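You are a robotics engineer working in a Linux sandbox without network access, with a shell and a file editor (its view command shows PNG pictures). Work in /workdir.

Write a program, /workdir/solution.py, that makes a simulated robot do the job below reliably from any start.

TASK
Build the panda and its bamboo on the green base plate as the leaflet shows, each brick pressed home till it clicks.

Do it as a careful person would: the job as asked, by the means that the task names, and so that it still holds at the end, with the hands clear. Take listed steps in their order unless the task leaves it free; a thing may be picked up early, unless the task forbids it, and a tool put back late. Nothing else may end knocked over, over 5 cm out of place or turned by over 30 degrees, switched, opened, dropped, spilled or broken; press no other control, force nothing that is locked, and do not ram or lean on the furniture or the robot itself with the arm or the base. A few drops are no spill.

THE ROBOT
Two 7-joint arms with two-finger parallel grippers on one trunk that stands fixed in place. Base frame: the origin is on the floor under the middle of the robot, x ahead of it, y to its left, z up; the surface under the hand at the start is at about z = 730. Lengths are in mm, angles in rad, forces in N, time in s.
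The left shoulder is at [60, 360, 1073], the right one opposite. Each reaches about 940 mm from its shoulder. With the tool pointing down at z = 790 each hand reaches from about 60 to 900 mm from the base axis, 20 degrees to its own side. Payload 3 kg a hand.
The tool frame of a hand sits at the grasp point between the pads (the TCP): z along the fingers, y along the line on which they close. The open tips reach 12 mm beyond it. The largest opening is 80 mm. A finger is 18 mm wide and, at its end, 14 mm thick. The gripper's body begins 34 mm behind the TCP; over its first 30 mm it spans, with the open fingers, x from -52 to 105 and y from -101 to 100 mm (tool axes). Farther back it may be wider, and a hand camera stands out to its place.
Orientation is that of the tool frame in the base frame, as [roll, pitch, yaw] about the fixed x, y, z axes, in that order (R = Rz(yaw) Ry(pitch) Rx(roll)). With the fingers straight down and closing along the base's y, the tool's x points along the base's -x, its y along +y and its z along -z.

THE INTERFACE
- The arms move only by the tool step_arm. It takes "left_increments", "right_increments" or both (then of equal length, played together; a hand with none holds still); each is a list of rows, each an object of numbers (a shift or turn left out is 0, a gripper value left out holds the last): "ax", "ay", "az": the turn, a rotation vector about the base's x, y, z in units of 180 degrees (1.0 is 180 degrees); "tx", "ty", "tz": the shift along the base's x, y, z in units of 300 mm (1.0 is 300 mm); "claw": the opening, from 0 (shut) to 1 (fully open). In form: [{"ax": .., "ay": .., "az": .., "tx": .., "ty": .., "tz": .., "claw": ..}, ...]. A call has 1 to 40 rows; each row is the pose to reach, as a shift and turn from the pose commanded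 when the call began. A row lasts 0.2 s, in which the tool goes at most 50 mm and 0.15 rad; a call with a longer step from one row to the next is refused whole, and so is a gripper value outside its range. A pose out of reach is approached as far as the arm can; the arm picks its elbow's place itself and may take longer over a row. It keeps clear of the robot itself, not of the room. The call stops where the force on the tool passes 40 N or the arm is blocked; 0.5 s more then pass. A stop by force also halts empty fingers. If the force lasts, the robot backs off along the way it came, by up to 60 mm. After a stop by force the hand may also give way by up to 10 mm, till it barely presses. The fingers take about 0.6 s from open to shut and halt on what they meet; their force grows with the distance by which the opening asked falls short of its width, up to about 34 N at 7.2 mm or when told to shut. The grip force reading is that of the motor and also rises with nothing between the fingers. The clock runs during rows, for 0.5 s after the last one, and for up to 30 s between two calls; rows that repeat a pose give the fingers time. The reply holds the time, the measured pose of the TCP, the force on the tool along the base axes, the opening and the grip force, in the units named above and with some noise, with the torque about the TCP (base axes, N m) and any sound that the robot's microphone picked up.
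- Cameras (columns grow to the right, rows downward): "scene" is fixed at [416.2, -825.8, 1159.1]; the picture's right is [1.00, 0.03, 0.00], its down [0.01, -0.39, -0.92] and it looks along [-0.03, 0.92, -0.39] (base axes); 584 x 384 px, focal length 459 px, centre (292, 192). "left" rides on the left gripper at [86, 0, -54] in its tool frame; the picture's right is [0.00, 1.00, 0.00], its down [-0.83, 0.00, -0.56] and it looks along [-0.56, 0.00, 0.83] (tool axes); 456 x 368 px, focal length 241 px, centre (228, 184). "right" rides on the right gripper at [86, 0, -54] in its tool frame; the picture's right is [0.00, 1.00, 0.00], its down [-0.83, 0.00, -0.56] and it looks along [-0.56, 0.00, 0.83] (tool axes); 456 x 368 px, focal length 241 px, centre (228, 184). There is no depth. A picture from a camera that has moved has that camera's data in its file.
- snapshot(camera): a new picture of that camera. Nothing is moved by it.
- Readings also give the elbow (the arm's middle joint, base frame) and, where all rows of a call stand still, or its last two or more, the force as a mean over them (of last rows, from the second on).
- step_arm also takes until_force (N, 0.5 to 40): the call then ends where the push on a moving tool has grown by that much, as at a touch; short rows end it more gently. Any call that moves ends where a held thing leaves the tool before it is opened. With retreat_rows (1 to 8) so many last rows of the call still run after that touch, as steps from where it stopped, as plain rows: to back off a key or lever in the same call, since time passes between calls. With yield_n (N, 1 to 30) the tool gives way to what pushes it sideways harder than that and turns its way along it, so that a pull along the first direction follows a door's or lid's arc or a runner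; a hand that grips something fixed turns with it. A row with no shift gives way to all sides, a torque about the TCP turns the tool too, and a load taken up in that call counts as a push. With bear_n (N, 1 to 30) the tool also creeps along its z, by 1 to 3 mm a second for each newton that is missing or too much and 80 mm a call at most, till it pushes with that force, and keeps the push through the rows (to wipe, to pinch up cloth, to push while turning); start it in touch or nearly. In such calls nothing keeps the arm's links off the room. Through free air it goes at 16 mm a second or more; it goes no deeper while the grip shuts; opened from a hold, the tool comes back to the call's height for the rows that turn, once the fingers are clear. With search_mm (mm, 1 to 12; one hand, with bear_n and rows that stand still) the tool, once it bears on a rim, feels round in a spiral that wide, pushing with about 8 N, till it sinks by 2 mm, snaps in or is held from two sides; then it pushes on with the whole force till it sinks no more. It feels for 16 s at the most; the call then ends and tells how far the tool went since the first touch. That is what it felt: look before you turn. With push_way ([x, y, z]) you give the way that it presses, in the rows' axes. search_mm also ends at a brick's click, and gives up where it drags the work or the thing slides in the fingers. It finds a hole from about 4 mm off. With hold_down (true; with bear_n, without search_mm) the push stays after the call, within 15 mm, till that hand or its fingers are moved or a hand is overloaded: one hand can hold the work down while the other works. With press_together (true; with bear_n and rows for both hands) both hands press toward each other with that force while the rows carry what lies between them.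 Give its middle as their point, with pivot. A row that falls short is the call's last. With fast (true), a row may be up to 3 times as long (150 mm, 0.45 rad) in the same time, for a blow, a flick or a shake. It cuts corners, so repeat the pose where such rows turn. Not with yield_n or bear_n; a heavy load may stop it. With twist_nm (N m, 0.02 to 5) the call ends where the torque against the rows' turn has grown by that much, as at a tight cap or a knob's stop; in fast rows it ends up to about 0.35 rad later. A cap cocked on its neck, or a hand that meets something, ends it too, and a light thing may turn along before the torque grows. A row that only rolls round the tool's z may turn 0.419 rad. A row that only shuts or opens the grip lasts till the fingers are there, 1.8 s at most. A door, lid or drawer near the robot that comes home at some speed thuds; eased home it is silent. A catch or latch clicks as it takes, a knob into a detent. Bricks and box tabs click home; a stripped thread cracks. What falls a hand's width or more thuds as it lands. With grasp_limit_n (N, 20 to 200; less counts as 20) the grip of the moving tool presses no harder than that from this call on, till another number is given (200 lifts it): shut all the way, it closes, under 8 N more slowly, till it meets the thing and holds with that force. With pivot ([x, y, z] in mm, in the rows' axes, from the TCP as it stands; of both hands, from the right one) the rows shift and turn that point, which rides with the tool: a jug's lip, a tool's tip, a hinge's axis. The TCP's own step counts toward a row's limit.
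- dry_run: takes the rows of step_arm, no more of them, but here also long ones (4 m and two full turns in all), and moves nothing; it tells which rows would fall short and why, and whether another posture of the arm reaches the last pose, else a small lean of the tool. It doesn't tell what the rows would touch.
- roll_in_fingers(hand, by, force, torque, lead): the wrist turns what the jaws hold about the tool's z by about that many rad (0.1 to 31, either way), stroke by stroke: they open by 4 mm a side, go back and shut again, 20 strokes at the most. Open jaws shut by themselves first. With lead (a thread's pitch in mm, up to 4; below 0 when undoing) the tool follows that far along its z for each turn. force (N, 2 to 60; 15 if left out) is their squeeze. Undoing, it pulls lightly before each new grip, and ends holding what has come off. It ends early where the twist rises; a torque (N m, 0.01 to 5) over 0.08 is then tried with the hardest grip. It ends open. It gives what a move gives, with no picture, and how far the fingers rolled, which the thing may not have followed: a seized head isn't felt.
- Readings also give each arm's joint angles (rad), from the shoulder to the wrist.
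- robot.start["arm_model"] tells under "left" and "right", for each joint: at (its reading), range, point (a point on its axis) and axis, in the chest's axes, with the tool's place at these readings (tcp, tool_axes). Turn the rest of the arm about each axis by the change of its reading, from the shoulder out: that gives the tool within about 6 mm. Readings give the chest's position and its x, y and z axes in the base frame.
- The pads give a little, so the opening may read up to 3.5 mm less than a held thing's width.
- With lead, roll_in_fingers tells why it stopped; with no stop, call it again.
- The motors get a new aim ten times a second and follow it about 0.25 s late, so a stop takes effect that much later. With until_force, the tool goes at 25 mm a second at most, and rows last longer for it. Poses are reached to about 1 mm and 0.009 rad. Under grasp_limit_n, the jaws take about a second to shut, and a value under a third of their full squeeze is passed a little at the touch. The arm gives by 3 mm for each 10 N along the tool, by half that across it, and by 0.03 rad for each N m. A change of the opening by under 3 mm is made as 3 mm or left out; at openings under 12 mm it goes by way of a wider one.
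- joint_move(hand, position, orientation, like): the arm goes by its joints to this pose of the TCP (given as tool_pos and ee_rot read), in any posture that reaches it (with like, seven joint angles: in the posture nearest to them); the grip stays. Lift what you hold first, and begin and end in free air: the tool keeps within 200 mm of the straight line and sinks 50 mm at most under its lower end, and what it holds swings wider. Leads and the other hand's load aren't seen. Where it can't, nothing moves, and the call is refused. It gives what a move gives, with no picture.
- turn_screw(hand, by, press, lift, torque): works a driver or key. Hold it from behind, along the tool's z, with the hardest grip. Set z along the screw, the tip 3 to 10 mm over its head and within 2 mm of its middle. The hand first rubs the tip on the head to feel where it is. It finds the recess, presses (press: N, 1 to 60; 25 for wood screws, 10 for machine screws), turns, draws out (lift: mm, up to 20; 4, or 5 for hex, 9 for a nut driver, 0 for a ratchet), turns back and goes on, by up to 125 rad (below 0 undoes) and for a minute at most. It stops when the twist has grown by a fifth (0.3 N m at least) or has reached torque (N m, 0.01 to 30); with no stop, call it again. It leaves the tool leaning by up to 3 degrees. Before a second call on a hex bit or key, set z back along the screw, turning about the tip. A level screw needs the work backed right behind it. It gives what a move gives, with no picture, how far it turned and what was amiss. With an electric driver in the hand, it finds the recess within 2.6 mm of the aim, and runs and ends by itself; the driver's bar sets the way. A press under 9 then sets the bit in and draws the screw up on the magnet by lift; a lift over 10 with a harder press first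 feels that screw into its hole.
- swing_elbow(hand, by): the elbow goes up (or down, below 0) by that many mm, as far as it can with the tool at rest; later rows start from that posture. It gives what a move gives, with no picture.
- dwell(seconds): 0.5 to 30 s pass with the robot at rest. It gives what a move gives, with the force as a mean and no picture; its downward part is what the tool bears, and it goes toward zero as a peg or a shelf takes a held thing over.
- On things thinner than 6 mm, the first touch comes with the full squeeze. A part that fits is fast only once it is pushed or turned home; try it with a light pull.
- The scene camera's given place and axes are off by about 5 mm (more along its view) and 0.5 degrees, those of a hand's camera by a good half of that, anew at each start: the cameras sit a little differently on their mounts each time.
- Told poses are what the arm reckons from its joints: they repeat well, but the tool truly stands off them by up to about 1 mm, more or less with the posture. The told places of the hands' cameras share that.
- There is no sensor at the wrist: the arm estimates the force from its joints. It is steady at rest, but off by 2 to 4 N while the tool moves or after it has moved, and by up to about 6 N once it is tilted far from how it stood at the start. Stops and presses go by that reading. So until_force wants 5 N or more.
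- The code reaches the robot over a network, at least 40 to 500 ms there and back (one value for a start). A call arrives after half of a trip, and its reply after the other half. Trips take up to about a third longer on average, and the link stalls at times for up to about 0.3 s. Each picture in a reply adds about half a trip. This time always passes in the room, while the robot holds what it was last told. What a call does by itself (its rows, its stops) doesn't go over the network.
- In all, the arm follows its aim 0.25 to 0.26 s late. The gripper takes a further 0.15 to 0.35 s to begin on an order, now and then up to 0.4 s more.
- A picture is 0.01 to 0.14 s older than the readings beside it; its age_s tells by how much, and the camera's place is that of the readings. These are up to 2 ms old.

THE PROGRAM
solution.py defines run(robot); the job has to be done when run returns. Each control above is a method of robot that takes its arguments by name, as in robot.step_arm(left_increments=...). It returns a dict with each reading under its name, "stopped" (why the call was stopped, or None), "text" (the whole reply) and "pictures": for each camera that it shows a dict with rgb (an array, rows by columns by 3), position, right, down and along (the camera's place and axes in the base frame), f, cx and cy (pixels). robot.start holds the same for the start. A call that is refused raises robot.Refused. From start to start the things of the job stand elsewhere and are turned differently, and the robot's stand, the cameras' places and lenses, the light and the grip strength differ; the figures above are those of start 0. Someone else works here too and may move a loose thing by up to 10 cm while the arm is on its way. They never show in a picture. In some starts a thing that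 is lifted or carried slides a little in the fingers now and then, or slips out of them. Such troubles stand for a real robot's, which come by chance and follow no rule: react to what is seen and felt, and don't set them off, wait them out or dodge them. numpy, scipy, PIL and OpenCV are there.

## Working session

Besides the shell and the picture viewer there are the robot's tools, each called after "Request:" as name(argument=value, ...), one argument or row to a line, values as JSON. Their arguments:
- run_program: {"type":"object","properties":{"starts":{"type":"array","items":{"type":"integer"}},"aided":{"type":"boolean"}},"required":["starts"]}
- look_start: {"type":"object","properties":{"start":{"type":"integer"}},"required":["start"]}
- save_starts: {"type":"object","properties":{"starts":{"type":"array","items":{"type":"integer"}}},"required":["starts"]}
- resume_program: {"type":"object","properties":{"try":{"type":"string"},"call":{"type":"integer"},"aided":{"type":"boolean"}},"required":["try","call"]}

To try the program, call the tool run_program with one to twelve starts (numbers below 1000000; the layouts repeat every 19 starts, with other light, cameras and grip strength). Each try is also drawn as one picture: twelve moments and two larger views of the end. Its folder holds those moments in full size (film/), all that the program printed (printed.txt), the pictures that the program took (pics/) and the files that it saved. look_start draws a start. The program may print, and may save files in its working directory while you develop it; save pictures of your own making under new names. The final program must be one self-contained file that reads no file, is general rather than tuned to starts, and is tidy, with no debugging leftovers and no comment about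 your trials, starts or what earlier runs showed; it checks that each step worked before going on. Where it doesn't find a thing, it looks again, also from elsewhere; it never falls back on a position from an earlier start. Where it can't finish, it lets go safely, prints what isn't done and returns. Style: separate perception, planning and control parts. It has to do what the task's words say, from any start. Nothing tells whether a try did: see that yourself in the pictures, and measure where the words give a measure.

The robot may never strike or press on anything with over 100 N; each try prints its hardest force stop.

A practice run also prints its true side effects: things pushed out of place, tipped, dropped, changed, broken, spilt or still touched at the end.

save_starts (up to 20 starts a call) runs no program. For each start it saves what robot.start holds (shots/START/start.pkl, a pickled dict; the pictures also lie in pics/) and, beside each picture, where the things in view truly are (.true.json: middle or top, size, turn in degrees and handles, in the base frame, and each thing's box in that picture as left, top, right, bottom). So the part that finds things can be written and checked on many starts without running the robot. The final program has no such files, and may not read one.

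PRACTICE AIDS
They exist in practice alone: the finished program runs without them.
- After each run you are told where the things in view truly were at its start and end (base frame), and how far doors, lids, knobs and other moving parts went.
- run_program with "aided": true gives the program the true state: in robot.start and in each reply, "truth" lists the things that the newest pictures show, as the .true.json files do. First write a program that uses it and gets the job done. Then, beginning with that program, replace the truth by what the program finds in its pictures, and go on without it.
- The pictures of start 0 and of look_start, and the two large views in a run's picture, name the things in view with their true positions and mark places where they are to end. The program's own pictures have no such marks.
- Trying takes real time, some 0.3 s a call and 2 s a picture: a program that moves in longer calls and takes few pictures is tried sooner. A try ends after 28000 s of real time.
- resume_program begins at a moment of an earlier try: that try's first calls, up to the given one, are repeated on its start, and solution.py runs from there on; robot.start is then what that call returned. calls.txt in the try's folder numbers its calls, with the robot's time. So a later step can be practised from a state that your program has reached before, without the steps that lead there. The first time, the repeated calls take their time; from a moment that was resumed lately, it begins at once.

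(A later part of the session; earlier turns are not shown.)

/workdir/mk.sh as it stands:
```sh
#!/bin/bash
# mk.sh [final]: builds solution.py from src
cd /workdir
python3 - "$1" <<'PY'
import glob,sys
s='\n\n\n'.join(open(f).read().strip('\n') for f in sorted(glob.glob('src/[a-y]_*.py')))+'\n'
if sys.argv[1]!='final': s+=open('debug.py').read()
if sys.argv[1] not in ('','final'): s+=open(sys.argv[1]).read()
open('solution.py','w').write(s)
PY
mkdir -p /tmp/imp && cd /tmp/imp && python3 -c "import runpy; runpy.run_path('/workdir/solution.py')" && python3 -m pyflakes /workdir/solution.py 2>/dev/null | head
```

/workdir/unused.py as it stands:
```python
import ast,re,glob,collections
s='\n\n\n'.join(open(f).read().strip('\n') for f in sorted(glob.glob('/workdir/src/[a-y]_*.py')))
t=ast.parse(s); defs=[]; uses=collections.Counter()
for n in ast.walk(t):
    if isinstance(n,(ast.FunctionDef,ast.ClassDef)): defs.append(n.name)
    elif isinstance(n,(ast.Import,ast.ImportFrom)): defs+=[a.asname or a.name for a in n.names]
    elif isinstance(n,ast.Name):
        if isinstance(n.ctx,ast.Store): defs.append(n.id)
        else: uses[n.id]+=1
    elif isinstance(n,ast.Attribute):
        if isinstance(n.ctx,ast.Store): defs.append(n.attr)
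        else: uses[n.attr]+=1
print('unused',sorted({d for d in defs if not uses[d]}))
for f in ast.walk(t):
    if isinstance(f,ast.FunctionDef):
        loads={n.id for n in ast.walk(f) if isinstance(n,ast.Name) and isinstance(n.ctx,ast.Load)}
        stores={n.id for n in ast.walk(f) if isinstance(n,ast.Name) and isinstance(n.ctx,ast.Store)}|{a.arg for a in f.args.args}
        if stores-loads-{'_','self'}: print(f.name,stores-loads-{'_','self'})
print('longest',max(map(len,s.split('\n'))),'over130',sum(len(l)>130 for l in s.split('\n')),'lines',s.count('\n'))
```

```bash
cd /workdir && cat src/n_scout.py
```

```text
# ======================================================================================
# Control: moving about and looking
# ======================================================================================

SURVEY_HEIGHT = 1030.0
SURVEY_LEAN = np.radians(20)
# Twists and leans of the hand for looking at a point. The last ones serve close to the shoulder.
VIEWPOINTS = ((0.3, 0.4), (-1.2, 0.1), (1.8, 0.1), (1.0, 0.0), (-0.5, 0.0), (2.5, 0.2), (-2.0, 0.2),
              (-2.3, -0.3), (1.5, 0.4), (-0.2, 0.55), (0.8, 0.7))


class Scout:
    """Moves one hand at a time over the table, and keeps the scene up to date."""

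    def __init__(self, robot):
        self.robot, self.scene = robot, Scene()
        self.setbacks = (Setback, robot.Refused, np.linalg.LinAlgError)
        self.sounds = []
        self.arms = [Arm(robot, side, self.sounds) for side in ("right", "left")]

    def room(self):
        return Room(self.scene) if self.scene.table else None

    def go(self, arm, goal, opening=None):
        """Goes to a pose; by feel where it comes so low that a thing beside the mat could be in the way."""
        self.make_way_for(arm)
        room = self.room()
        short = room.intrusion(goal, 0, arm.opening if opening is None else opening) if room else 0
        if not arm.follow(arm.route_to(raised(goal, short), room, CLOSE_CLEARANCE), opening):
            raise Setback(f"the {arm.side} hand fell short of its aim")
        if short and arm.feel_along([goal], 4, 6):
            raise Setback("the hand met something on its way down")

    def look_from(self, arm, tool):
        """The view from this pose, or from as near to it as the arm gets."""
        self.make_way_for(arm)
        arm.follow(arm.route_to(tool, self.room(), WIDE_CLEARANCE), None if arm.kind else FULL_OPENING)
        return arm.look()

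    def park(self, arm):
        for x, y in ((380, 500), (520, 480)):
            aside = pose((x, arm.sign * y, SURVEY_HEIGHT), hand_rotation(0))
            arm.parked = arm.parked or arm.follow(arm.route_to(aside, self.room(), WIDE_CLEARANCE))
        if not arm.parked:
            raise Setback(f"the {arm.side} hand didn't get out of the way")

    def make_way_for(self, arm):
        for other in self.arms:
            if other is not arm:
                self.park(other)

    def can_reach(self, arm, *goals):
        self.make_way_for(arm)
        return arm.reaches(*goals)

    def can_look_from(self, arm, tool):
        return strain(arm, tool) < np.inf and self.room().admits(raised(tool, -25), 0, FULL_OPENING) and self.can_reach(arm, tool)

    # ---- Getting to know the scene -----------------------------------------------------

    def survey(self, arm, shift=0.0):
        """Views of this arm's half of the table, with their colour maps."""
        views = [self.look_from(arm, pose((x + shift, arm.sign * (y + shift), SURVEY_HEIGHT), hand_rotation(0, SURVEY_LEAN)))
                 for x, y in ((390, 400), (660, 400), (660, 130), (390, 130))]
        arm.tint = arm.tint or mat_tint(views)
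        return [(view, colour_maps(view, arm.tint)) for view in views]

    def explore(self):
        """Surveys the table and calibrates both cameras; begins anew if the base plate isn't seen or doesn't stay put."""
        scene, uncalibrated = self.scene, list(self.arms)
        for shift in (0, -30, 40, 0):
            looks = {arm: self.survey(arm, shift) for arm in self.arms}
            surveyed = {arm: arm.height_error for arm in self.arms}
            every = [look for own in looks.values() for look in own]
            if scene.find_plate(every):
                scene.table = TableMap(every, scene.level)
                while uncalibrated and self.calibrate(uncalibrated[-1], uncalibrated == self.arms):
                    uncalibrated.pop()
                if not uncalibrated:
                    break
        else:
            raise Setback("the base plate couldn't be made out")
        for arm in self.arms:
            for view, _ in looks[arm]:
                view.camera = raised(view.tool, surveyed[arm] - arm.height_error) @ arm.mount
        scene.table = TableMap(every, scene.level)
        scene.loose = scene.upright_bricks(every)
        scene.table = TableMap(every, scene.level)
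        scene.plate = best_front(scene, self.arms)

    def calibrate(self, arm, is_first):
        """Finds how the camera sits on the hand, from views of the base plate and a touch of its studs. Tells if it did."""
        scene, shots, level = self.scene, [], None
        easy = easy_yaw(arm, scene.plate[:3, 3]) + arm.sign * 0.4
        for twist, lean, aside in ((-1.1, 0, 45), (0, 0.3, -45), (1.1, 0, 0), (0.4, -0.2, 45), (-0.5, 0, -45), (0, 0, 0),
                                   (1.7, 0.1, 0), (-1.7, 0.1, 0)):
            yaw = easy + arm.sign * twist
            tool = arm.camera_over(scene.plate[:3, 3] + turn((0, 0, yaw))[:, 1] * aside, 185, yaw, lean)
            if len(shots) < 3 and self.can_look_from(arm, tool):
                view = self.look_from(arm, tool)
                fit = locate_plate(view, colour_maps(view, arm.tint), scene.plate)
                if fit is None:
                    continue
                shots.append((view, fit))
                scene.set_plate(fit.pose)
                if len(shots) == 2:
                    level = self.feel_level(arm)
        if level is None or abs(level - scene.level) > 6:
            return False
        mount, plate, discord = solve_mount(shots, arm.mount, level)
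        if discord > 16:
            return False
        arm.mount = mount
        if is_first:
            scene.level = level
        arm.correct_height(level - scene.level)
        scene.set_plate(plate)
        return True

    def feel_level(self, arm):
        """The mat's level, from a touch of the base plate's studs; None if they weren't felt."""
        studs = PLATE_HEIGHT + STUD_HEIGHT + TIP_REACH
        for yaw in unwound(arm, arm.tool)[6] + np.array([0, -0.8, 0.8, -1.6, 1.6]):
            touch = pose(self.scene.plate[:3, 3] + (0, 0, studs), hand_rotation(yaw))
            if self.room().headroom(apply(touch, HAND_BODY), 4) > 4 and self.can_reach(arm, touch):
                self.go(arm, raised(touch, 20), 30)
                level = None
                if arm.feel_along([raised(touch, -8)], 2, 5):
                    arm.play([raised(arm.aim, -3)] * 2)
                    level = arm.tool[2, 3] - studs
                arm.rise(40)
                return level
        return None

    # ---- Finding things again ----------------------------------------------------------

    def look_at(self, point, distances, count):
        """Views of a point from several sides, with their colour maps, by the hand that is the nearer."""
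        looks = []
        for arm in sorted(self.arms, key=lambda arm: np.linalg.norm(arm.shoulder[:2] - point[:2]) + 150 * arm.parked):
            for twist, lean in VIEWPOINTS:
                if len(looks) == count:
                    return looks
                tools = (arm.camera_over(point, distance, easy_yaw(arm, point) + arm.sign * twist, lean) for distance in distances)
                tool = next((tool for tool in tools if self.can_look_from(arm, tool)), None)
                if tool is not None:
                    view = self.look_from(arm, tool)
                    looks.append((view, colour_maps(view, arm.tint)))
        return looks

    def find_build(self, arm):
        """Looks for the base plate anew, from higher up."""
        scene = self.scene
        for yaw, distance in product(unwound(arm, arm.tool)[6] + np.array([0, 1.2, -1.2]), (330, 420)):
            tool = arm.camera_over(scene.plate[:3, 3], distance, yaw, SURVEY_LEAN * (arm.kind is None))
            if self.can_look_from(arm, tool):
                view = self.look_from(arm, tool)
                fit = search_build(view, scene.seats, scene.plate, arm.hidden_with_load(view))
                if fit:
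                    scene.set_plate(fit.pose)
                    return
        raise Setback("the base plate isn't to be found")

    def take_in(self, looks):
        """Brings the base plate's pose and the stock up to date with these views."""
        scene = self.scene
        for view, _ in looks:
            if view.shows(view.project(apply(scene.plate, loose_model(BASE_PLATE).corners()))).all():
                fit = locate_build(view, scene.seats, scene.plate) or search_build(view, scene.seats, scene.plate)
                if fit:
                    scene.set_plate(fit.pose)
                    break
        scene.forget_gone(looks)

    def sight_lean(self):
        """How far the panda's top stands off its place, from a look at it."""
        scene = self.scene
        top = apply(scene.plate @ seat_pose(PANDA_BODY[0]), (0, 0, 80))
        for _ in range(2):
            for view, _ in self.look_at(top, (190, 240), 1):
                fit = locate_build(view, scene.seats, scene.plate)
                if fit:
                    scene.set_plate(fit.pose)
                    return panda_lean(view, scene.seats, fit.pose)
            self.find_build(min(self.arms, key=lambda arm: arm.parked))
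        raise Setback("the panda couldn't be made out")

    def examine(self, kind, place, on_build=False):
        """Looks closely for a missing brick of this colour at a place, and adds it to the stock. Tells if it is of the kind.

        On the build, its colour may not show it; there it is looked for all over, about upright.
        """
        scene = self.scene
        looks = self.look_at(place, (230, 290) if on_build else (165, 210, 270), 3)
        if len(looks) < 2:
            return False
        kinds = {kind} | {other for other in scene.needed() - scene.stock() if other.colour == kind.colour}
        seeds = [(seed, np.pi) for seed in scene.stray_places(looks, kind, place, 80)[:2]]
        seeds += [(seed, np.pi / 8) for index, seed in enumerate(scene.perches(kind))
                  if on_build or (index == 0 and np.linalg.norm((seed - place)[:2]) < 80)]
        found = []
        for (seed, most_tilt), other in product(seeds, kinds):
            clearest = sorted(looks, key=lambda look: -colour_at(*look, other.colour, seed))
            found.append(locate_stray(clearest, other, seed, most_tilt, self.room().could_lie))
        best = max(filter(None, found), key=lambda sighting: sighting.quality, default=None)
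        if best is None or best.quality < 0.6:
            return False
        brick = LooseBrick([best._replace(quality=SURE)], tumbled=tilt_of(best.pose) > 0.08 or best.pose[2, 3] > scene.level + 2.5)
        scene.table.clear(brick.corners())
        scene.loose.append(brick)
        return brick.kind == kind

    def hunt(self, kind, near):
        """Looks for a brick that isn't in the stock: round a place, on the build, then all over the table."""
        scene = self.scene
        scene.sort_out()
        scene.loose = [brick for brick in scene.loose if not brick.spare]
        near = np.r_[near[:2], scene.level]
        looks = self.look_at(near, (330, 400), 2)
        self.take_in(looks)
        if any(self.examine(kind, place) for place in scene.stray_places(looks, kind, near, 230)[:3]):
            return
        if np.linalg.norm(near - scene.plate[:3, 3]) < 200 and self.examine(kind, raised(scene.plate, 30)[:3, 3], on_build=True):
            return
        looks = [look for arm in self.arms for look in self.survey(arm)]
        self.take_in(looks)
        scene.check_stock(looks)
        if not any(self.examine(kind, place) for place in scene.stray_places(looks, kind, near, 1200)[:5]):
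            raise Setback(f"a {kind.name} isn't to be found")
```

```bash
cd /workdir && cat src/a_model.py src/m_arm.py
```

```text
"""Builds the brick panda and its bamboo on the green base plate, as the leaflet shows.

Parts: the bricks and the leaflet's steps; perception (colour maps, edge models fitted to the hand
cameras' pictures); planning (grips, clearances, reach); control (arm moves, picking, pressing).
Lengths are in mm, angles in rad, forces in N; poses are 4 x 4 matrices in the base frame.
"""
import re
from collections import Counter, namedtuple
from contextlib import suppress
from copy import copy
from functools import cached_property, lru_cache
from heapq import heappop, heappush
from itertools import islice, product

import cv2
import numpy as np
from scipy.optimize import least_squares, linear_sum_assignment
from scipy.spatial.transform import Rotation

# ======================================================================================
# The bricks and the leaflet
# ======================================================================================

PITCH = 16.0
BRICK_HEIGHT = 19.2
PLATE_HEIGHT = 6.4
PLAY = 0.1                  # a brick's side stands this far inside its grid cell
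STUD_RADIUS = 4.7
BORE_RADIUS = 2.8
STUD_HEIGHT = 4.2

# A kind's own frame: origin in the middle of its underside, x along its length, z up.
Kind = namedtuple("Kind", "name colour length width height")
BASE_PLATE = Kind("green base plate", "green", 10, 6, PLATE_HEIGHT)
WHITE_PLATE = Kind("white 2x2 plate", "white", 2, 2, PLATE_HEIGHT)
WHITE_1X2 = Kind("white 1x2 brick", "white", 2, 1, BRICK_HEIGHT)
WHITE_2X2 = Kind("white 2x2 brick", "white", 2, 2, BRICK_HEIGHT)
WHITE_2X4 = Kind("white 2x4 brick", "white", 4, 2, BRICK_HEIGHT)
WHITE_2X6 = Kind("white 2x6 brick", "white", 6, 2, BRICK_HEIGHT)
BLACK_1X2 = Kind("black 1x2 brick", "black", 2, 1, BRICK_HEIGHT)
BLACK_2X2 = Kind("black 2x2 brick", "black", 2, 2, BRICK_HEIGHT)
BLACK_2X4 = Kind("black 2x4 brick", "black", 4, 2, BRICK_HEIGHT)
BLACK_2X6 = Kind("black 2x6 brick", "black", 6, 2, BRICK_HEIGHT)
GREEN_2X2 = Kind("green 2x2 brick", "green", 2, 2, BRICK_HEIGHT)
ORANGE_2X2 = Kind("orange 2x2 brick", "orange", 2, 2, BRICK_HEIGHT)

# A box with studs, square to the axes of the body that it belongs to.
Block = namedtuple("Block", "colour x y z columns rows height")


# A brick's place in the leaflet: its first stud from the plate's left and from its front, its layer,
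# and whether its length runs from front to back.
Seat = namedtuple("Seat", "step kind column row layer crosswise", defaults=[False])
LEAFLET = (
    Seat(2, WHITE_2X2, 2, 3, 0),
    Seat(3, BLACK_2X4, 0, 1, 0, True), Seat(3, BLACK_2X4, 4, 1, 0, True),
    Seat(4, WHITE_2X4, 1, 3, 1), Seat(4, WHITE_PLATE, 0, 1, 1), Seat(4, WHITE_PLATE, 4, 1, 1),
    Seat(5, BLACK_2X6, 0, 3, 2),
    Seat(6, WHITE_2X6, 0, 3, 3),
    Seat(7, WHITE_2X2, 2, 3, 4), Seat(7, BLACK_1X2, 1, 3, 4, True), Seat(7, BLACK_1X2, 4, 3, 4, True),
    Seat(8, WHITE_1X2, 0, 3, 4, True), Seat(8, WHITE_1X2, 5, 3, 4, True),
    Seat(9, WHITE_2X6, 0, 3, 5),
    Seat(10, BLACK_2X2, 0, 3, 6), Seat(10, BLACK_2X2, 4, 3, 6),
    Seat(11, GREEN_2X2, 8, 1, 0), Seat(11, ORANGE_2X2, 8, 1, 1), Seat(11, GREEN_2X2, 8, 1, 2),
)
PANDA_BODY = tuple(seat for seat in LEAFLET if seat.row == 3 and seat.layer > 0)     # the narrow stack over the legs
BRICK_KINDS = sorted({seat.kind for seat in LEAFLET})


def own_block(kind):
    return Block(kind.colour, 0.0, 0.0, 0.0, kind.length, kind.width, kind.height)


def seat_block(seat):
    """The seated brick in the base plate's frame."""
    kind = seat.kind
    columns, rows = (kind.width, kind.length) if seat.crosswise else (kind.length, kind.width)
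    return Block(kind.colour, (seat.column + (columns - BASE_PLATE.length) / 2) * PITCH,
                 (seat.row + (rows - BASE_PLATE.width) / 2) * PITCH, PLATE_HEIGHT + seat.layer * BRICK_HEIGHT,
                 columns, rows, kind.height)


def seat_pose(seat):
    block = seat_block(seat)
    return flat_pose(block.x, block.y, block.z, np.pi / 2 * seat.crosswise)


def build_blocks(seats):
    return (own_block(BASE_PLATE), *map(seat_block, seats))


def half_size(kind):
    return np.array([kind.length, kind.width]) * PITCH / 2


def full_size(kind):
    """Length, width and height with the studs."""
    return np.r_[2 * half_size(kind), kind.height + STUD_HEIGHT]


def is_thin(kind):
    return kind.height == PLATE_HEIGHT


def symmetry(kind):
    return np.pi / 2 if kind.length == kind.width else np.pi


# ======================================================================================
# Geometry
# ======================================================================================

UP = np.array([0.0, 0.0, 1.0])


def turn(vector):
    return Rotation.from_rotvec(vector).as_matrix()


def turn_vector(matrix):
    return Rotation.from_matrix(matrix[:3, :3]).as_rotvec()


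def pose(position=(0, 0, 0), rotation=None):
    matrix = np.eye(4)
    matrix[:3, 3] = position
    if rotation is not None:
        matrix[:3, :3] = rotation
    return matrix


def flat_pose(x, y, z, yaw):
    return pose((x, y, z), turn((0, 0, yaw)))


def inverse(matrix):
    return pose(-matrix[:3, :3].T @ matrix[:3, 3], matrix[:3, :3].T)


def apply(matrix, points):
    return np.asarray(points, float) @ matrix[:3, :3].T + matrix[:3, 3]


def nudged(matrix, step):
    """The pose shifted by step[:3] and turned about its origin by step[3:], in the outer frame's axes."""
    return pose(matrix[:3, 3] + step[:3], turn(step[3:]) @ matrix[:3, :3])


def raised(matrix, height):
    return pose((0, 0, height)) @ matrix


def difference(matrix, reference):
    """The step that nudges reference into matrix."""
    return np.r_[matrix[:3, 3] - reference[:3, 3], turn_vector(matrix[:3, :3] @ reference[:3, :3].T)]


def is_near(matrix, reference):
    step = difference(matrix, reference)
    return np.linalg.norm(step[:3]) < 6 and np.linalg.norm(step[3:]) < 0.1


def yaw_of(matrix):
    return np.arctan2(matrix[1, 0], matrix[0, 0])


def tilt_of(matrix):
    return np.arccos(np.clip(matrix[2, 2], -1, 1))


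def wrapped(angle, period=2 * np.pi):
    return (angle + period / 2) % period - period / 2


def unit(vector):
    return vector / np.linalg.norm(vector)


def swing_between(start, end):
    """The shortest turn, as a vector, that takes one direction into the other."""
    axis = np.cross(start, end)
    return axis * np.arctan2(np.linalg.norm(axis), np.dot(start, end)) / max(np.linalg.norm(axis), 1e-9)


def box_corners(low, high):
    return np.array(list(product(*zip(low, high))), float)


def box_surface(low, high, spacing):
    axes = [np.linspace(a, b, int(np.ceil((b - a) / spacing)) + 1) for a, b in zip(low, high)]
    grid = np.stack(np.meshgrid(*axes), -1).reshape(-1, 3)
    return grid[((grid == low) | (grid == high)).any(1)]


@lru_cache(maxsize=None)
def brick_surface(kind):
    """Points all over a brick, in its own frame."""
    half = half_size(kind)
    studs = half - PITCH / 2 + STUD_RADIUS
    return np.r_[box_surface((*-half, 0), (*half, kind.height), 8),
                 box_surface((*-studs, kind.height), (*studs, kind.height + STUD_HEIGHT), 8)]


# ======================================================================================
# Control: one arm with its camera
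# ======================================================================================

ARM_STIFFNESS = 1230.0      # N for each rad that the aim lies under the hand, as seen from the shoulder
OUTWARD_STRAY = 0.27        # mm for each mm that the arm gives
KNEAD_ANGLE = 0.027
SMALLEST_STEPS = np.array([1, 1, 1, 0.009, 0.009, 0.009])


class Setback(Exception):
    """A step didn't work; the job can go on after a new look."""


class Arm:
    """Moves one hand to absolute poses and takes its pictures."""

    def __init__(self, robot, side, sounds):
        self.robot, self.side, self.sounds = robot, side, sounds
        self.sign = 1 if side == "left" else -1
        self.shoulder = np.array(robot.start["arm_model"][side]["point"][0]) + robot.start["chest position"]
        self.height_error = 0.0             # of this arm's readings against the other's
        self.read(robot.start)
        self.aim = self.tool                # the pose commanded last
        told = robot.start["pictures"][side]
        axes = Rotation.from_matrix(np.stack([told["right"], told["down"], told["along"]], 1)).as_matrix()
        self.mount = inverse(self.tool) @ pose(told["position"], axes)
        self.tint = None                    # of the mat, in this camera
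        self.kind = self.held = None        # the brick in the fingers, and its pose in the tool frame
        self.bias = np.zeros(2)             # by which this hand has been missing the studs, along its x and y
        self.parked = False
        self.was_stopped = False            # by something that wasn't expected in its way

    def read(self, reply):
        def reading(name):
            return np.array(reply[f"{self.side}_{name}"], float)
        self.tool = pose(reading("tool_pos") - self.height_error * UP, Rotation.from_euler("xyz", reading("ee_rot")).as_matrix())
        self.force = reading("wrist_force")
        self.opening = float(reading("gripper_width"))
        self.stopped = bool(reply.get("stopped"))
        self.listen(reply)
        if "left the tool" in str(reply.get("stopped")):
            self.kind = self.held = None
            self.aim = self.tool
            raise Setback("the brick slipped out of the fingers")

    def correct_height(self, error):
        self.height_error += error
        self.tool, self.aim = raised(self.tool, -error), raised(self.aim, -error)

    def listen(self, reply):
        self.sounds.extend(re.findall("click|pop", str(reply.get("heard"))))

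    def rows(self, poses, opening=None):
        steps = np.array([difference(target, self.aim) for target in poses])
        for last, step in zip(steps[:-1, 3:], steps[1:, 3:]):
            if last @ step < -1:            # past half a turn, the turn is counted on
                step -= 2 * np.pi * unit(step)
        steps /= [300.0] * 3 + [np.pi] * 3
        claw = {} if opening is None else {"claw": float(np.clip(opening / FULL_OPENING, 0, 1))}
        return {f"{self.side}_increments": [dict(zip(("tx", "ty", "tz", "ax", "ay", "az"), map(float, step)), **claw)
                                            for step in steps]}

    def play(self, poses, opening=None, **options):
        """One call through these poses. Tells whether it ran to its end."""
        self.read(self.robot.step_arm(**self.rows(poses, opening), **options))
        self.aim = self.tool if self.stopped else poses[-1]
        self.parked = False
        return not self.stopped

    def follow(self, path, opening=None):
        """Goes through the poses in free air. Tells whether the arm reached the last."""
        while path:
            count = next((i for i, p in enumerate(path[:40]) if np.linalg.norm(difference(p, self.aim)[3:]) > 2.8), 40)
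            if not self.play(path[:count], opening):
                self.was_stopped = True
                raise Setback(f"the {self.side} hand was stopped on its way")
            path = path[count:]
        miss = difference(self.tool, self.aim)
        if np.linalg.norm(miss[:3]) > 2.5 or np.linalg.norm(miss[3:]) > 0.02:
            self.aim = self.tool
        return np.linalg.norm(miss[:3]) < 5 and np.linalg.norm(miss[3:]) < 0.05

    def line_to(self, *targets):
        states = np.array([unwound(self, tool) for tool in (self.aim, *targets)])
        return [row for index in range(len(targets)) for row in rows_along(states[index:index + 2])]

    def route_to(self, goal, room, clearance):
        load = finger_points(0, FULL_OPENING)
        if self.kind:
            load = np.r_[load, apply(self.held, brick_surface(self.kind))]
        return plan_route(self, room, self.aim, goal, load, clearance)

    def reaches(self, *goals):
        """Whether the arm can go to these poses in turn, each time coming from above."""
        path, last = [], self.aim
        for goal in goals:
            ends = np.array([unwound(self, last), unwound(self, raised(goal, 50))])
            states = np.linspace(*ends, int(abs(ends[1, 6] - ends[0, 6]) / 0.8) + 3)[1:]
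            outward = states[:-1, :2] - self.shoulder[:2]
            states[:-1, :2] += outward * np.maximum(330 / np.linalg.norm(outward, axis=1, keepdims=True) - 1, 0)
            path += [*map(wound, states), goal]
            last = goal
        try:
            return "fall short" not in self.robot.dry_run(**self.rows(path))["text"]
        except self.robot.Refused:
            return False

    def feel_along(self, targets, step, force, opening=None):
        """Goes through the poses in steps of so many mm. Tells whether it met something on the way."""
        path = []
        for start, target in zip([self.aim, *targets], targets):
            change = difference(target, start)
            count = int(max(np.linalg.norm(change[:3]) / step, np.linalg.norm(change[3:]) / 0.06)) + 1
            path += [nudged(start, change * i / count) for i in range(1, count + 1)]
        return not self.play(path, opening, until_force=force)

    def give(self, touch):
        """The shift of aim for each N of a push straight down. The arm gives, and strays outward."""
        inward = np.r_[self.shoulder[:2] - touch[:2, 3], 0]
        return (OUTWARD_STRAY * unit(inward) - UP) * max(np.linalg.norm(inward), 440) / ARM_STIFFNESS

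    def load(self, give):
        """The push that the lag of the hand behind its aim stands for."""
        return (self.aim - self.tool)[2, 3] / give[2]

    def knead(self, touch, give, force, shift=(0, 0, 0)):
        """Bears down with the fingertips, shifts them with what is under them, and rocks them so that each stud takes the push.

        Gives the height over touch at which they came to rest. Where they meet nothing, that is 5 mm under it.
        """
        if not self.feel_along([raised(touch, -5)], 2, 5):
            self.rise(14)
            return -5.0
        loading, tip = [pose(share * force * give) @ self.aim for share in (0.25, 0.45, 0.6, 0.7)], pose((0, 0, TIP_REACH))
        if self.play([*loading, *(pose(np.multiply(shift, share)) @ loading[-1] for share in (0.5, 1))]):
            rocked = [self.aim @ tip @ pose(rotation=turn(KNEAD_ANGLE * np.array(corner))) @ inverse(tip)
                      for corner in ((1, 1, 0), (-1, 1, 0), (-1, -1, 0), (1, -1, 0)) for _ in range(2)]
            self.play([self.aim] * 3 + rocked + [self.aim] * 3, bear_n=force, push_way=unit(give).tolist())
        height, eased = self.tool[2, 3] - touch[2, 3], pose(-force * give) @ self.aim
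        self.play([pose(force / 2 * give) @ eased, eased, raised(eased, 6), raised(eased, 14)])
        self.aim = pose(-self.load(give) * give) @ self.aim         # as far as it crept while bearing
        return height

    def rise(self, height):
        self.follow(self.line_to(raised(self.aim, height)))

    def height_over(self, home):
        return (self.tool @ self.held - home)[2, 3]

    def trim_steps(self, target):
        """The change of aim that takes the hand from where it is to the target, in the arm's own smallest steps."""
        steps = difference(target, self.tool) / SMALLEST_STEPS
        return np.trunc(steps + 0.38 * np.sign(steps)) * SMALLEST_STEPS

    def set_fingers(self, opening):
        self.play([self.aim], opening)

    def look(self):
        reply = self.robot.snapshot(camera=self.side)
        self.listen(reply)
        view = View(reply["pictures"][self.side], self.tool, self.mount)
        for hull in finger_hulls(self.opening):
            view.hidden |= view.outline(apply(self.tool, hull), grow=3)
        return view

    def hidden_with_load(self, view):
        if self.kind is None:
            return view.hidden
        return view.hidden | view.outline(apply(self.tool @ self.held, loose_model(self.kind).corners()), grow=3)

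    def camera_over(self, point, distance, yaw, lean=0.0):
        """The hand's pose in which its camera looks at the point from that far."""
        rotation = hand_rotation(yaw, lean)
        return pose(point - rotation @ apply(self.mount, (0, 0, distance)), rotation)
```

```bash
cd /workdir && cat src/e_locate.py src/d_table.py
```

```text
# ======================================================================================
# Perception: close looks at a loose brick, a held brick and the build
# ======================================================================================

X, Y, Z, ABOUT_X, ABOUT_Y, ABOUT_Z = np.eye(6)
SURE = 3.0                  # the quality of a sighting from close by


def middle_of(kind, placed):
    return apply(placed, (0, 0, kind.height / 2))


def is_aslant(placed):
    return tilt_of(placed) > 0.04


def settle_loose(views, table, kind, guess, search=False):
    """The kind's best fit to the views among its resting poses near the guess."""
    model, fits = loose_model(kind), []
    for rest in table.resting_poses(kind, guess):
        start = rest
        if search:
            start = best_match(views[0], model, rest, [(X, 8), (Y, 8), (0.03 * ABOUT_Z, 5)], middle_of(kind, rest))
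        aslant = is_aslant(rest)
        spread = [4, 4, 2, 0.06, 0.06, 0.1] if aslant else [4, 4, 0.3, 0.002, 0.002, 0.1]
        fit = fit_pose(model, views, start, spread)
        fits.append(fit._replace(support=fit.support - 0.03 * aslant))
    return max(fits, key=lambda fit: fit.support)


def identify_loose(view, maps, table, brick):
    """The likeliest kind and pose of a brick in a close view of the place where it was sighted; None if it isn't there.

    A small brick also fits a part of a larger one, so size counts.
    """
    options = []
    for kind, sighting in brick.sightings.items():
        fit = settle_loose([view], table, kind, sighting.pose, search=True)
        outline = outline_quality(view, maps, kind, fit.pose)[0]
        if fit.support + outline / 4 > 0.55:
            score = fit.support + outline / 2 + 0.02 * kind.length * kind.width + 0.04 * (kind == brick.kind)
            options.append((score, Sighting(kind, fit.pose, SURE)))
    return max(options, key=lambda option: option[0], default=(0, None))[1]


def locate_held(view, kind, held):
    """The fit of the brick between the fingers. It may slide and turn in the plane of the pads; a thin plate also cocks.

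    One picture hardly tells its distance, so it counts as only sunk or risen unless another pose fits clearly better.
    """
    model, expected = loose_model(kind), view.tool @ held
    axes = np.kron(np.eye(2), flat_pose(0, 0, 0, yaw_of(view.tool))[:3, :3])
    nothing = np.zeros_like(view.hidden)

    def fit_from(guess, sideways, pitch):
        spread = np.array([sideways, 0.5, 2, 0.05 if is_thin(kind) else 0.006, pitch, 0.006])
        return fit_pose(model, [view], guess, axes @ np.diag(spread ** -2.0) @ axes.T, hidden=nothing)

    middle = middle_of(kind, expected)
    ray = unit(middle - view.eye)
    sweeps = [(np.r_[1.5 * ray, 0, 0, 0], 6), (np.r_[0.6 * np.cross(ray, view.tool[:3, 1]), 0, 0, 0], 16),
              (axes @ ABOUT_Y * 0.05, 6)]
    turned = fit_from(best_match(view, model, expected, sweeps, middle, nothing), 2, 0.05)
    shifted = fit_from(nudged(expected, np.r_[middle_of(kind, turned.pose) - middle, 0, 0, 0]), 2, 0.001)
    sunk = fit_from(best_match(view, model, expected, [(0.5 * Z, 20)], middle, nothing), 0.35, 0.001)
    still = fit_from(expected, 0.35, 0.001)
    return max((still, 0.0), (sunk, 0.02), (shifted, 0.08), (turned, 0.12), key=lambda pair: pair[0].support - pair[1])[0]


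def edge_support(view, model, placed, chosen, hidden=None):
    """The share of the chosen points in sight that lie on an edge, and their number."""
    index = model.seen(view, placed, hidden)
    index = index[chosen[index]]
    if not len(index):
        return 0.0, 0
    offset, distinct = nearest_edges(view, *model.image_edges(view, placed, index)[1:], model.glint[index], 1.0)
    return float((distinct * np.exp(-0.5 * offset ** 2)).mean()), len(index)


def is_on_grid(view, model, placed, hidden=None):
    """A plate's studs also fit a whole pitch to the side. Tells whether its outline fits best at this pose."""
    outlines = [edge_support(view, model, placed @ pose(PITCH * np.array(shift)), model.on_box, hidden)[0]
                for shift in ((0, 0, 0), (1, 0, 0), (-1, 0, 0), (0, 1, 0), (0, -1, 0))]
    return outlines[0] > max(outlines[1:]) - 0.05


def locate_plate(view, maps, plate):
    """The fit of the bare base plate in a view whose camera is only roughly known, or None."""
    model, spread, ray = edge_model(build_blocks(())), [8, 8, 8, 0.03, 0.03, 0.03], np.r_[unit(plate[:3, 3] - view.eye), 0, 0, 0]
    fits = []
    for radius, step in ((30, 4.5), (8, 2.5), (5, 1.5)):
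        matches = [slide_to_match(view, model, nudged(plate, step * (farther * ray + 0.006 * yaw * ABOUT_Z)), radius, maps["green"])
                   for farther, yaw in product(range(-4, 5), (-1, 0, 1))]
        _, plate = max(matches, key=lambda match: match[0])
        fits.append(fit_pose(model, [view], fit_pose(model, [view], plate, spread).pose, spread))
    return max((fit for fit in fits if fit.support > 0.5 and is_on_grid(view, model, fit.pose)),
               key=lambda fit: fit.support, default=None)


def locate_build(view, seats, plate, hidden=None):
    """The fit of the base plate with the bricks on it, or None where it isn't within some mm of that pose."""
    model = edge_model(build_blocks(seats))
    guess = best_match(view, model, plate, [(X, 5), (Y, 5), (0.0125 * ABOUT_Z, 4)], plate[:3, 3], hidden)
    fit = fit_pose(model, [view], guess, [3, 3, 1, 0.002, 0.002, 0.03], hidden=hidden)
    return fit if fit.support > 0.42 and is_on_grid(view, model, fit.pose, hidden) else None


def search_build(view, seats, plate, hidden=None):
    """The fit of the build anywhere in the view, or None."""
    model = edge_model(build_blocks(seats))
    matches = [slide_to_match(view, model, plate @ flat_pose(0, 0, 0, yaw), 130, hidden=hidden)
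               for yaw in np.arange(-1.5, 1.5, 0.05)]
    guesses = [slide_to_match(view, model, guess, 25, hidden=hidden)[1] for _, guess in sorted(matches, key=lambda m: -m[0])[:6]]
    return max(filter(None, (locate_build(view, seats, guess, hidden) for guess in guesses)),
               key=lambda fit: fit.support, default=None)


def panda_lean(view, seats, plate, hidden=None):
    """How far the panda's top stands off its place, in the base frame. It leans where a joint in it has come open."""
    blocks = [seat_block(seat) for seat in seats if seat in PANDA_BODY]
    if len(blocks) < 2:
        return np.zeros(3)
    foot = seat_pose(PANDA_BODY[0])[:3, 3]
    model = edge_model(tuple(b._replace(x=b.x - foot[0], y=b.y - foot[1], z=b.z - foot[2]) for b in blocks))
    upright = plate @ pose(foot)
    sweeps = [(np.r_[0, 0, 0, 0.01 * plate[:3, 0]], 12), (np.r_[0, 0, 0, 0.01 * plate[:3, 1]], 6), (Z, 1)]
    guess = best_match(view, model, upright, sweeps, upright[:3, 3], hidden)
    fit = fit_pose(model, [view], guess, [0.03, 0.03, 0.1, 0.02, 0.02, 0.003], hidden=hidden)
    return (fit.pose - upright)[:3, 2] * (1, 1, 0) * model.high[:, 2].max() * (fit.support > 0.42)


def hangs(view, seats, resting, carried, pivot, hidden):
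    """Whether the build has come along with the hand, perhaps sagging about the pivot, rather than stayed at rest."""
    model = edge_model(build_blocks(seats))
    sweeps = [(X, 1), (Y, 1), (Z, 1), (0.02 * ABOUT_X, 4), (0.02 * ABOUT_Y, 4)]
    lifted = fit_pose(model, [view], best_match(view, model, carried, sweeps, pivot, hidden), [1, 1, 1, 0.02, 0.02, 0.01], hidden=hidden)
    stayed = locate_build(view, seats, resting, hidden)
    rise = apply(lifted.pose @ inverse(resting), pivot)[2] - pivot[2]
    return rise > 4 and (stayed is None or lifted.support > stayed.support)


# ======================================================================================
# Perception: a brick that lies anyhow
# ======================================================================================

@lru_cache(maxsize=None)
def attitudes(kind, most_tilt):
    """Rotations that cover the ways in which a brick may lie."""
    step, rotations = np.pi / 8, []
    for tilt in np.arange(0, most_tilt + 0.01, step):
        count = max(1, round(symmetry(kind) / step * np.sin(tilt)))
        yaws = np.arange(0, 2 * np.pi if np.sin(tilt) > 0.1 else symmetry(kind), min(0.26, 0.8 / kind.length))
        for way, yaw in product(np.arange(count) * symmetry(kind) / count, yaws):
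            rotations.append(Rotation.from_euler("zxz", (way, tilt, yaw)).as_matrix())
    return rotations


def locate_stray(looks, kind, place, most_tilt, could_lie):
    """The likeliest sighting of a brick near a place, from close views, or None. could_lie tells which poses can be."""
    model, (view, maps), views = loose_model(kind), looks[0], [view for view, _ in looks]
    size = full_size(kind)
    radius = int((0.2 * size[0] + 14) * view.focal / np.linalg.norm(place - view.eye))
    matches = [slide_to_match(view, model, pose(place, rotation) @ pose((0, 0, -size[2] / 2)), radius, maps[kind.colour], anchor=place)
               for rotation in attitudes(kind, most_tilt)]
    sightings = []
    for _, guess in sorted(matches, key=lambda match: -match[0])[:40]:
        middle = middle_of(kind, guess)
        guess = best_match(views[1], model, guess, [(np.r_[1.5 * unit(middle - view.eye), 0, 0, 0], 12)], middle)
        fit = fit_pose(model, views, guess, [5, 5, 5, 0.2, 0.2, 0.2], reaches=(4, 3, 2.5, 1.8, 1.5, 1.2, 0.9, 0.7, 0.7))
        if could_lie(kind, fit.pose):
            outline = np.mean([outline_quality(*look, kind, fit.pose)[0] for look in looks])
            sightings.append(((fit.support - 0.2) * fit.count * (0.5 + outline), Sighting(kind, fit.pose, fit.support + outline / 2)))
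    return max(sightings, key=lambda pair: pair[0], default=(0, None))[1]


# ======================================================================================
# Perception: what is known of the scene
# ======================================================================================

class LooseBrick:
    """A brick on the table, with a sighting for each kind that it may be. A tumbled one doesn't stand flat on the table."""

    def __init__(self, sightings, tumbled=False):
        self.sightings = {s.kind: s for s in sightings}
        self.kind, self.pose, self.quality = max(sightings, key=lambda s: s.quality)
        self.tumbled = tumbled
        self.spare = False      # the leaflet has no use for it, so it may not be what it seems
        self.shifted = False    # it lies where a hand has put it

    def corners(self):
        return apply(self.pose, loose_model(self.kind).corners())

    def overlaps(self, other):
        return any((np.abs(apply(inverse(a.pose), b.pose[:3, 3])[:2]) < half_size(a.kind) + 4).all()
                   for a, b in ((self, other), (other, self)))


class Scene:
    """The table, the loose bricks, and the base plate with the bricks seated so far."""

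    def __init__(self):
        self.level = TABLE_LEVEL + MAT_THICKNESS
        self.table = None
        self.plate = None
        self.seats = ()
        self.loose = []

    def find_plate(self, looks):
        found = [sightings[0] for view, maps in looks for sightings in find_bricks(view, maps, [BASE_PLATE], self.level)]
        best = max(found, key=lambda sighting: sighting.quality, default=None)
        if best is None or best.quality < 1.0:
            return False
        self.set_plate(best.pose)
        return True

    def set_plate(self, placed):
        self.plate = flat_pose(*placed[:2, 3], self.level, yaw_of(placed))

    def needed(self):
        return Counter(seat.kind for seat in LEAFLET[len(self.seats):])

    def stock(self):
        return Counter(brick.kind for brick in self.loose if not brick.spare)

    def sort_out(self):
        """Takes each loose brick for that kind which makes the stock suit the rest of the leaflet best."""
        needed = list(self.needed().elements())
        gains = np.array([[brick.sightings[kind].quality if kind in brick.sightings else 0.0 for kind in needed]
                          for brick in self.loose]).reshape(len(self.loose), len(needed))
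        uses = dict(zip(*linear_sum_assignment(gains, maximize=True)))
        for index, brick in enumerate(self.loose):
            brick.spare = index not in uses or gains[index, uses[index]] == 0
            if not brick.spare:
                brick.kind, brick.pose, brick.quality = brick.sightings[needed[uses[index]]]

    def build_outline(self, view, colour=None):
        """Mask of the build, or of its parts of one colour."""
        model, mask = edge_model(build_blocks(self.seats)), np.zeros_like(view.hidden)
        for index, block in enumerate(model.blocks):
            if colour in (None, block.colour):
                mask |= view.outline(apply(self.plate, model.corners(index)), grow=2)
        return mask

    def upright_bricks(self, looks):
        """The upright loose bricks in these views of the table. Their outlines are added to the colour maps."""
        sighted = []
        for view, maps in looks:
            build = self.build_outline(view)
            maps["brick"] = np.float32(build)
            outside = {name: values * (1 - build) for name, values in maps.items()}
            for sightings in find_bricks(view, outside, BRICK_KINDS, self.level - 1, lambda at: self.table.within_mat(at) > -150):
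                best = sightings[0]
                if best.quality > 1.05:
                    sighted.append(LooseBrick([s for s in sightings if s.quality > best.quality - 0.35
                                               or s.kind.length == best.kind.length]))
                    maps["brick"] += view.outline(sighted[-1].corners(), grow=3) * (best.quality > 1.15)
        bricks = []
        for brick in sorted(sighted, key=lambda brick: -brick.quality):
            if not any(brick.overlaps(other) for other in bricks):
                bricks.append(brick)
        views = [view for view, _ in looks]
        return [LooseBrick([Sighting(s.kind, fit.pose, s.quality + fit.support) for s in brick.sightings.values()
                            for fit in [settle_loose(views, self.table, s.kind, s.pose)]]) for brick in bricks]

    def check_stock(self, looks):
        """Keeps of the stock only what these views of the whole table show again."""
        seen = self.upright_bricks(looks)
        self.loose = [brick for brick in self.loose if any(
            brick.kind in other.sightings and np.linalg.norm((other.pose - brick.pose)[:3, 3]) < 8 for other in seen)]

    def forget_gone(self, looks):
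        """Drops from the stock the bricks in whose places these views show bare table."""
        def is_gone(brick):
            bare = []
            for view, maps in looks:
                if view.shows(view.project(brick.corners())).all():
                    bare.append((maps["mat"] + maps["wood"])[cv2.erode(view.outline(brick.corners()), disc(1)) > 0].mean())
            return bool(bare) and min(bare) > 0.5
        self.loose = [brick for brick in self.loose if not is_gone(brick)]

    def stray_places(self, looks, kind, near, reach):
        """Places within reach where the views show the kind's colour though no known brick is there, the likeliest first."""
        model = edge_model(build_blocks(self.seats))
        flat = self.table.places[::2, ::2].reshape(-1, 2)
        flat = flat[(np.linalg.norm(flat - near[:2], axis=1) < reach) & (self.table.within_mat(flat) > -130)]
        by_build = (np.abs((flat - self.plate[:2, 3]) @ self.plate[:2, :2]) < half_size(BASE_PLATE) + 30).all(1)
        highest = np.where(by_build, model.high[:, 2].max() + 30, 6 + full_size(kind)[0] / 2)
        points = np.concatenate([np.c_[flat, np.full(len(flat), self.level + z)][z <= highest] for z in range(4, 180, 6)])
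        evidence, witnesses = np.zeros(len(points)), np.zeros(len(points))
        for view, maps in looks:
            known = self.build_outline(view, kind.colour) | view.hidden
            for brick in self.loose:
                known |= view.outline(brick.corners(), grow=2)
            unexplained = stray_patches(view, maps, kind, known, self.level)
            pixels = view.project(points)
            shown = view.shows(pixels, known)
            evidence[shown] += cv2.GaussianBlur(unexplained, (0, 0), 2)[tuple(np.round(pixels[shown]).astype(int).T[::-1])]
            witnesses += shown
        score = evidence / (witnesses + 0.5)
        score *= np.where(self.table.tops(points, 6) > self.table.table_level, 0.6, 1)
        places, size = [], full_size(kind)[0]
        while len(points) and score.max() > 0.3 and len(places) < 12:
            apart = np.linalg.norm(points - points[score.argmax()], axis=1)
            place = points[(apart < size) & (score > 0.8 * score.max())].mean(0)
            places.append((np.linalg.norm(place[:2] - near[:2]) / 1500 - score.max(), place))
            score[np.linalg.norm(points[:, :2] - place[:2], axis=1) < 0.6 * size + 20] = 0
            score[apart < 12] = 0
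        return [place for _, place in sorted(places, key=lambda pair: pair[0])]

    def perches(self, kind):
        """Places spread over the build at which a brick could have come to rest; the first is over the next seat."""
        rise = (STUD_HEIGHT + full_size(kind)[2] / 2) * UP
        places = [(self.plate @ seat_pose(LEAFLET[len(self.seats)]))[:3, 3] + rise]
        for stud in apply(self.plate, edge_model(build_blocks(self.seats)).studs) + rise:
            if all(np.linalg.norm((stud - place) * (1, 1, 2)) > 2 * PITCH - 1 for place in places):
                places.append(stud)
        return places
# ======================================================================================
# Perception: the table, and the cameras' mounts
# ======================================================================================

TABLE_LEVEL = 730.0
MAT_THICKNESS = 6.0
LOW_THING_HEIGHT = 45.0
LEAFLET_SLOPE = np.tan(np.radians(60))


class TableMap:
    """The mat's outline and the heights of whatever else stands on the table, carved from the views."""

    CELL = 3.0
    ORIGIN = np.array([100.0, -850.0])
    SHAPE = (340, 570)

    def __init__(self, looks, mat_level):
        self.mat_level, self.table_level = mat_level, mat_level - MAT_THICKNESS
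        self.places = self.ORIGIN + self.CELL * np.dstack(np.mgrid[:self.SHAPE[0], :self.SHAPE[1]])
        self._widened = {}
        self._find_mat(looks)
        self._carve(looks)

    def _read(self, view, image, level):
        pixels = view.project(np.dstack([self.places, np.full(self.SHAPE, level)]))
        return cv2.remap(image, pixels.astype(np.float32), None, cv2.INTER_LINEAR)

    def _find_mat(self, looks):
        mat = sum(self._read(view, maps["mat"], self.mat_level) for view, maps in looks)
        wood = sum(self._read(view, maps["wood"], self.mat_level) for view, maps in looks)
        mask = cv2.morphologyEx(np.uint8(mat > wood + 0.3), cv2.MORPH_OPEN, np.ones((7, 7), np.uint8))
        _, labels, stats, _ = cv2.connectedComponentsWithStats(mask, connectivity=4)
        points = self.places[labels == 1 + stats[1:, cv2.CC_STAT_AREA].argmax()]
        middle, size, degrees = cv2.minAreaRect(points.astype(np.float32))
        self.mat_pose = flat_pose(*middle, self.mat_level, np.radians(degrees))
        self.mat_half = np.array(size) / 2 + self.CELL / 2

    def within_mat(self, points):
        """How far inside the mat's edge the points lie; below 0 outside."""
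        points = np.asarray(points, float)
        local = (points[..., :2] - self.mat_pose[:2, 3]) @ self.mat_pose[:2, :2]
        return (self.mat_half - np.abs(local)).min(-1)

    def ground(self, points, margin=0.0):
        return np.where(self.within_mat(points) > -margin, self.mat_level, self.table_level)

    def _carve(self, looks):
        """A place is free from the height at which some camera sees bare table through it."""
        bare = []
        for view, maps in looks:
            pixels = np.dstack(np.meshgrid(np.arange(view.rgb.shape[1]), np.arange(view.rgb.shape[0])))
            on_mat = self.within_mat(view.on_level(pixels, self.mat_level)) > -8
            mask = np.uint8(maps["wood"] + maps["mat"] * on_mat + maps.get("brick", 0) > 0.5)
            mask = cv2.morphologyEx(mask, cv2.MORPH_CLOSE, np.ones((4, 4), np.uint8))
            bare.append(np.float32(cv2.morphologyEx(mask, cv2.MORPH_OPEN, np.ones((7, 7), np.uint8))))
        height = np.full(self.SHAPE, 300.0)
        for level in np.r_[240:80:-20, 80:-1:-8]:
            free = sum(self._read(view, mask, self.table_level + level) for (view, _), mask in zip(looks, bare)) > 0.5
            height[free] = level
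        _, labels, stats, _ = cv2.connectedComponentsWithStats(np.uint8(height == 0))
        top = np.zeros(self.SHAPE, np.uint8)
        cv2.fillConvexPoly(top, cv2.convexHull(cv2.findNonZero(np.uint8(labels == 1 + stats[1:, cv2.CC_STAT_AREA].argmax()))), 1)
        self.top = top > 0
        behind = np.maximum.accumulate(self.top, axis=0)
        on_mat = self.within_mat(self.places) > 4
        height[~behind | on_mat | ~np.maximum.accumulate(on_mat.any(1))[:, None]] = 0
        # What the views can't bound is taken to rise no more steeply than the leaflet on its stand.
        depth = cv2.distanceTransform(np.uint8(height > 0), cv2.DIST_L2, 5) * self.CELL
        self.height = np.minimum(height, np.maximum(LOW_THING_HEIGHT, LEAFLET_SLOPE * depth + 8))

    def clear(self, points):
        """Takes back what was held to be a thing beside the mat, where a brick with these corners is."""
        middle = points[:, :2].mean(0)
        self.height[np.linalg.norm(self.places - middle, axis=2) < np.linalg.norm(points[:, :2] - middle, axis=1).max() + 12] = 0
        self._widened.clear()

    def resting_poses(self, kind, placed):
        """The ways in which an upright brick may lie here: flat on the mat or table, or aslant over the mat's edge."""
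        (x, y, _), yaw = placed[:3, 3], yaw_of(placed)
        corners = self.within_mat(apply(flat_pose(x, y, 0, yaw), box_corners((*-half_size(kind), 0), (*half_size(kind), 0))))
        middle = self.within_mat((x, y))
        poses = []
        if middle > -8:
            poses.append(flat_pose(x, y, self.mat_level, yaw))
        if corners.max() < 8:
            poses.append(flat_pose(x, y, self.table_level, yaw))
        if middle < 8 and corners.max() > -5:
            inward = np.array([self.within_mat((x + 1, y)) - middle, self.within_mat((x, y + 1)) - middle, 0])
            slope = MAT_THICKNESS / max(-corners.min(), 16)
            level = self.table_level + slope * (middle - corners.min())
            poses.append(nudged(flat_pose(x, y, level, yaw), np.r_[0, 0, 0, slope * np.cross(inward, (0, 0, 1))]))
        return poses

    def tops(self, points, margin):
        """The level of the highest thing beside the mat that comes within the margin of each point."""
        cells = round(margin / self.CELL)
        if cells not in self._widened:
            self._widened[cells] = cv2.dilate(self.height, disc(cells))
        index = np.round((points[:, :2] - self.ORIGIN) / self.CELL).astype(int).clip(0, np.array(self.SHAPE) - 1)
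        return self.table_level + self._widened[cells][tuple(index.T)]


def solve_mount(shots, mount, level):
    """The camera's true pose on the hand, and the base plate's pose, from fits of the plate in several views.

    The plate lies flat at the level that the hand has felt. The third result tells how badly the views agree.
    """
    slack = np.diag([0.3, 0.3, 0.3, 0.0015, 0.0015, 0.001]) ** 2
    seen = [(view.tool, inverse(view.camera) @ fit.pose,
             np.linalg.cholesky(np.linalg.inv(np.linalg.inv(fit.information) + slack)).T) for view, fit in shots]

    def unpack(values):
        return mount @ nudged(np.eye(4), values[:6]), flat_pose(values[6], values[7], level, values[8])

    def misses(values):
        trial, plate = unpack(values)
        rows = [weight @ difference(tool @ trial @ local, plate) for tool, local, weight in seen]
        return np.concatenate(rows + [values[:6] / [4, 4, 8, 0.008, 0.008, 0.008]])
    first = shots[0][1].pose
    solution = least_squares(misses, np.r_[np.zeros(6), first[:2, 3], yaw_of(first)], loss="soft_l1", x_scale="jac")
    return *unpack(solution.x), solution.cost
```

```bash
cd /workdir && cp -r src /tmp/src_040 && ./mk.sh final && python3 unused.py; wc solution.py; grep -n "print(\|open(\|debug\|TODO" solution.py; grep -n "#" solution.py | grep -v "====\|----" | grep -i "start\|run \|trial\|test\|tried\|earlier"
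```

```text
unused ['_', 'run']
longest 137 over130 9 lines 2502
  2503  15370 128996 solution.py
2457:            print(f"Setback: {setback}.")
2496:        print(f"Giving up: {trouble}.")
2499:        print(f"Not done: the {seat.kind.name} of step {seat.step}.")
2501:        print(f"Not done: the click of {builder.clicks_owed()} of the bricks that are in place.")
2503:        print("Not done: the panda leans.")
2087:        self.tried = []                     # picks that have been begun and haven't ended with a brick in the fingers
```

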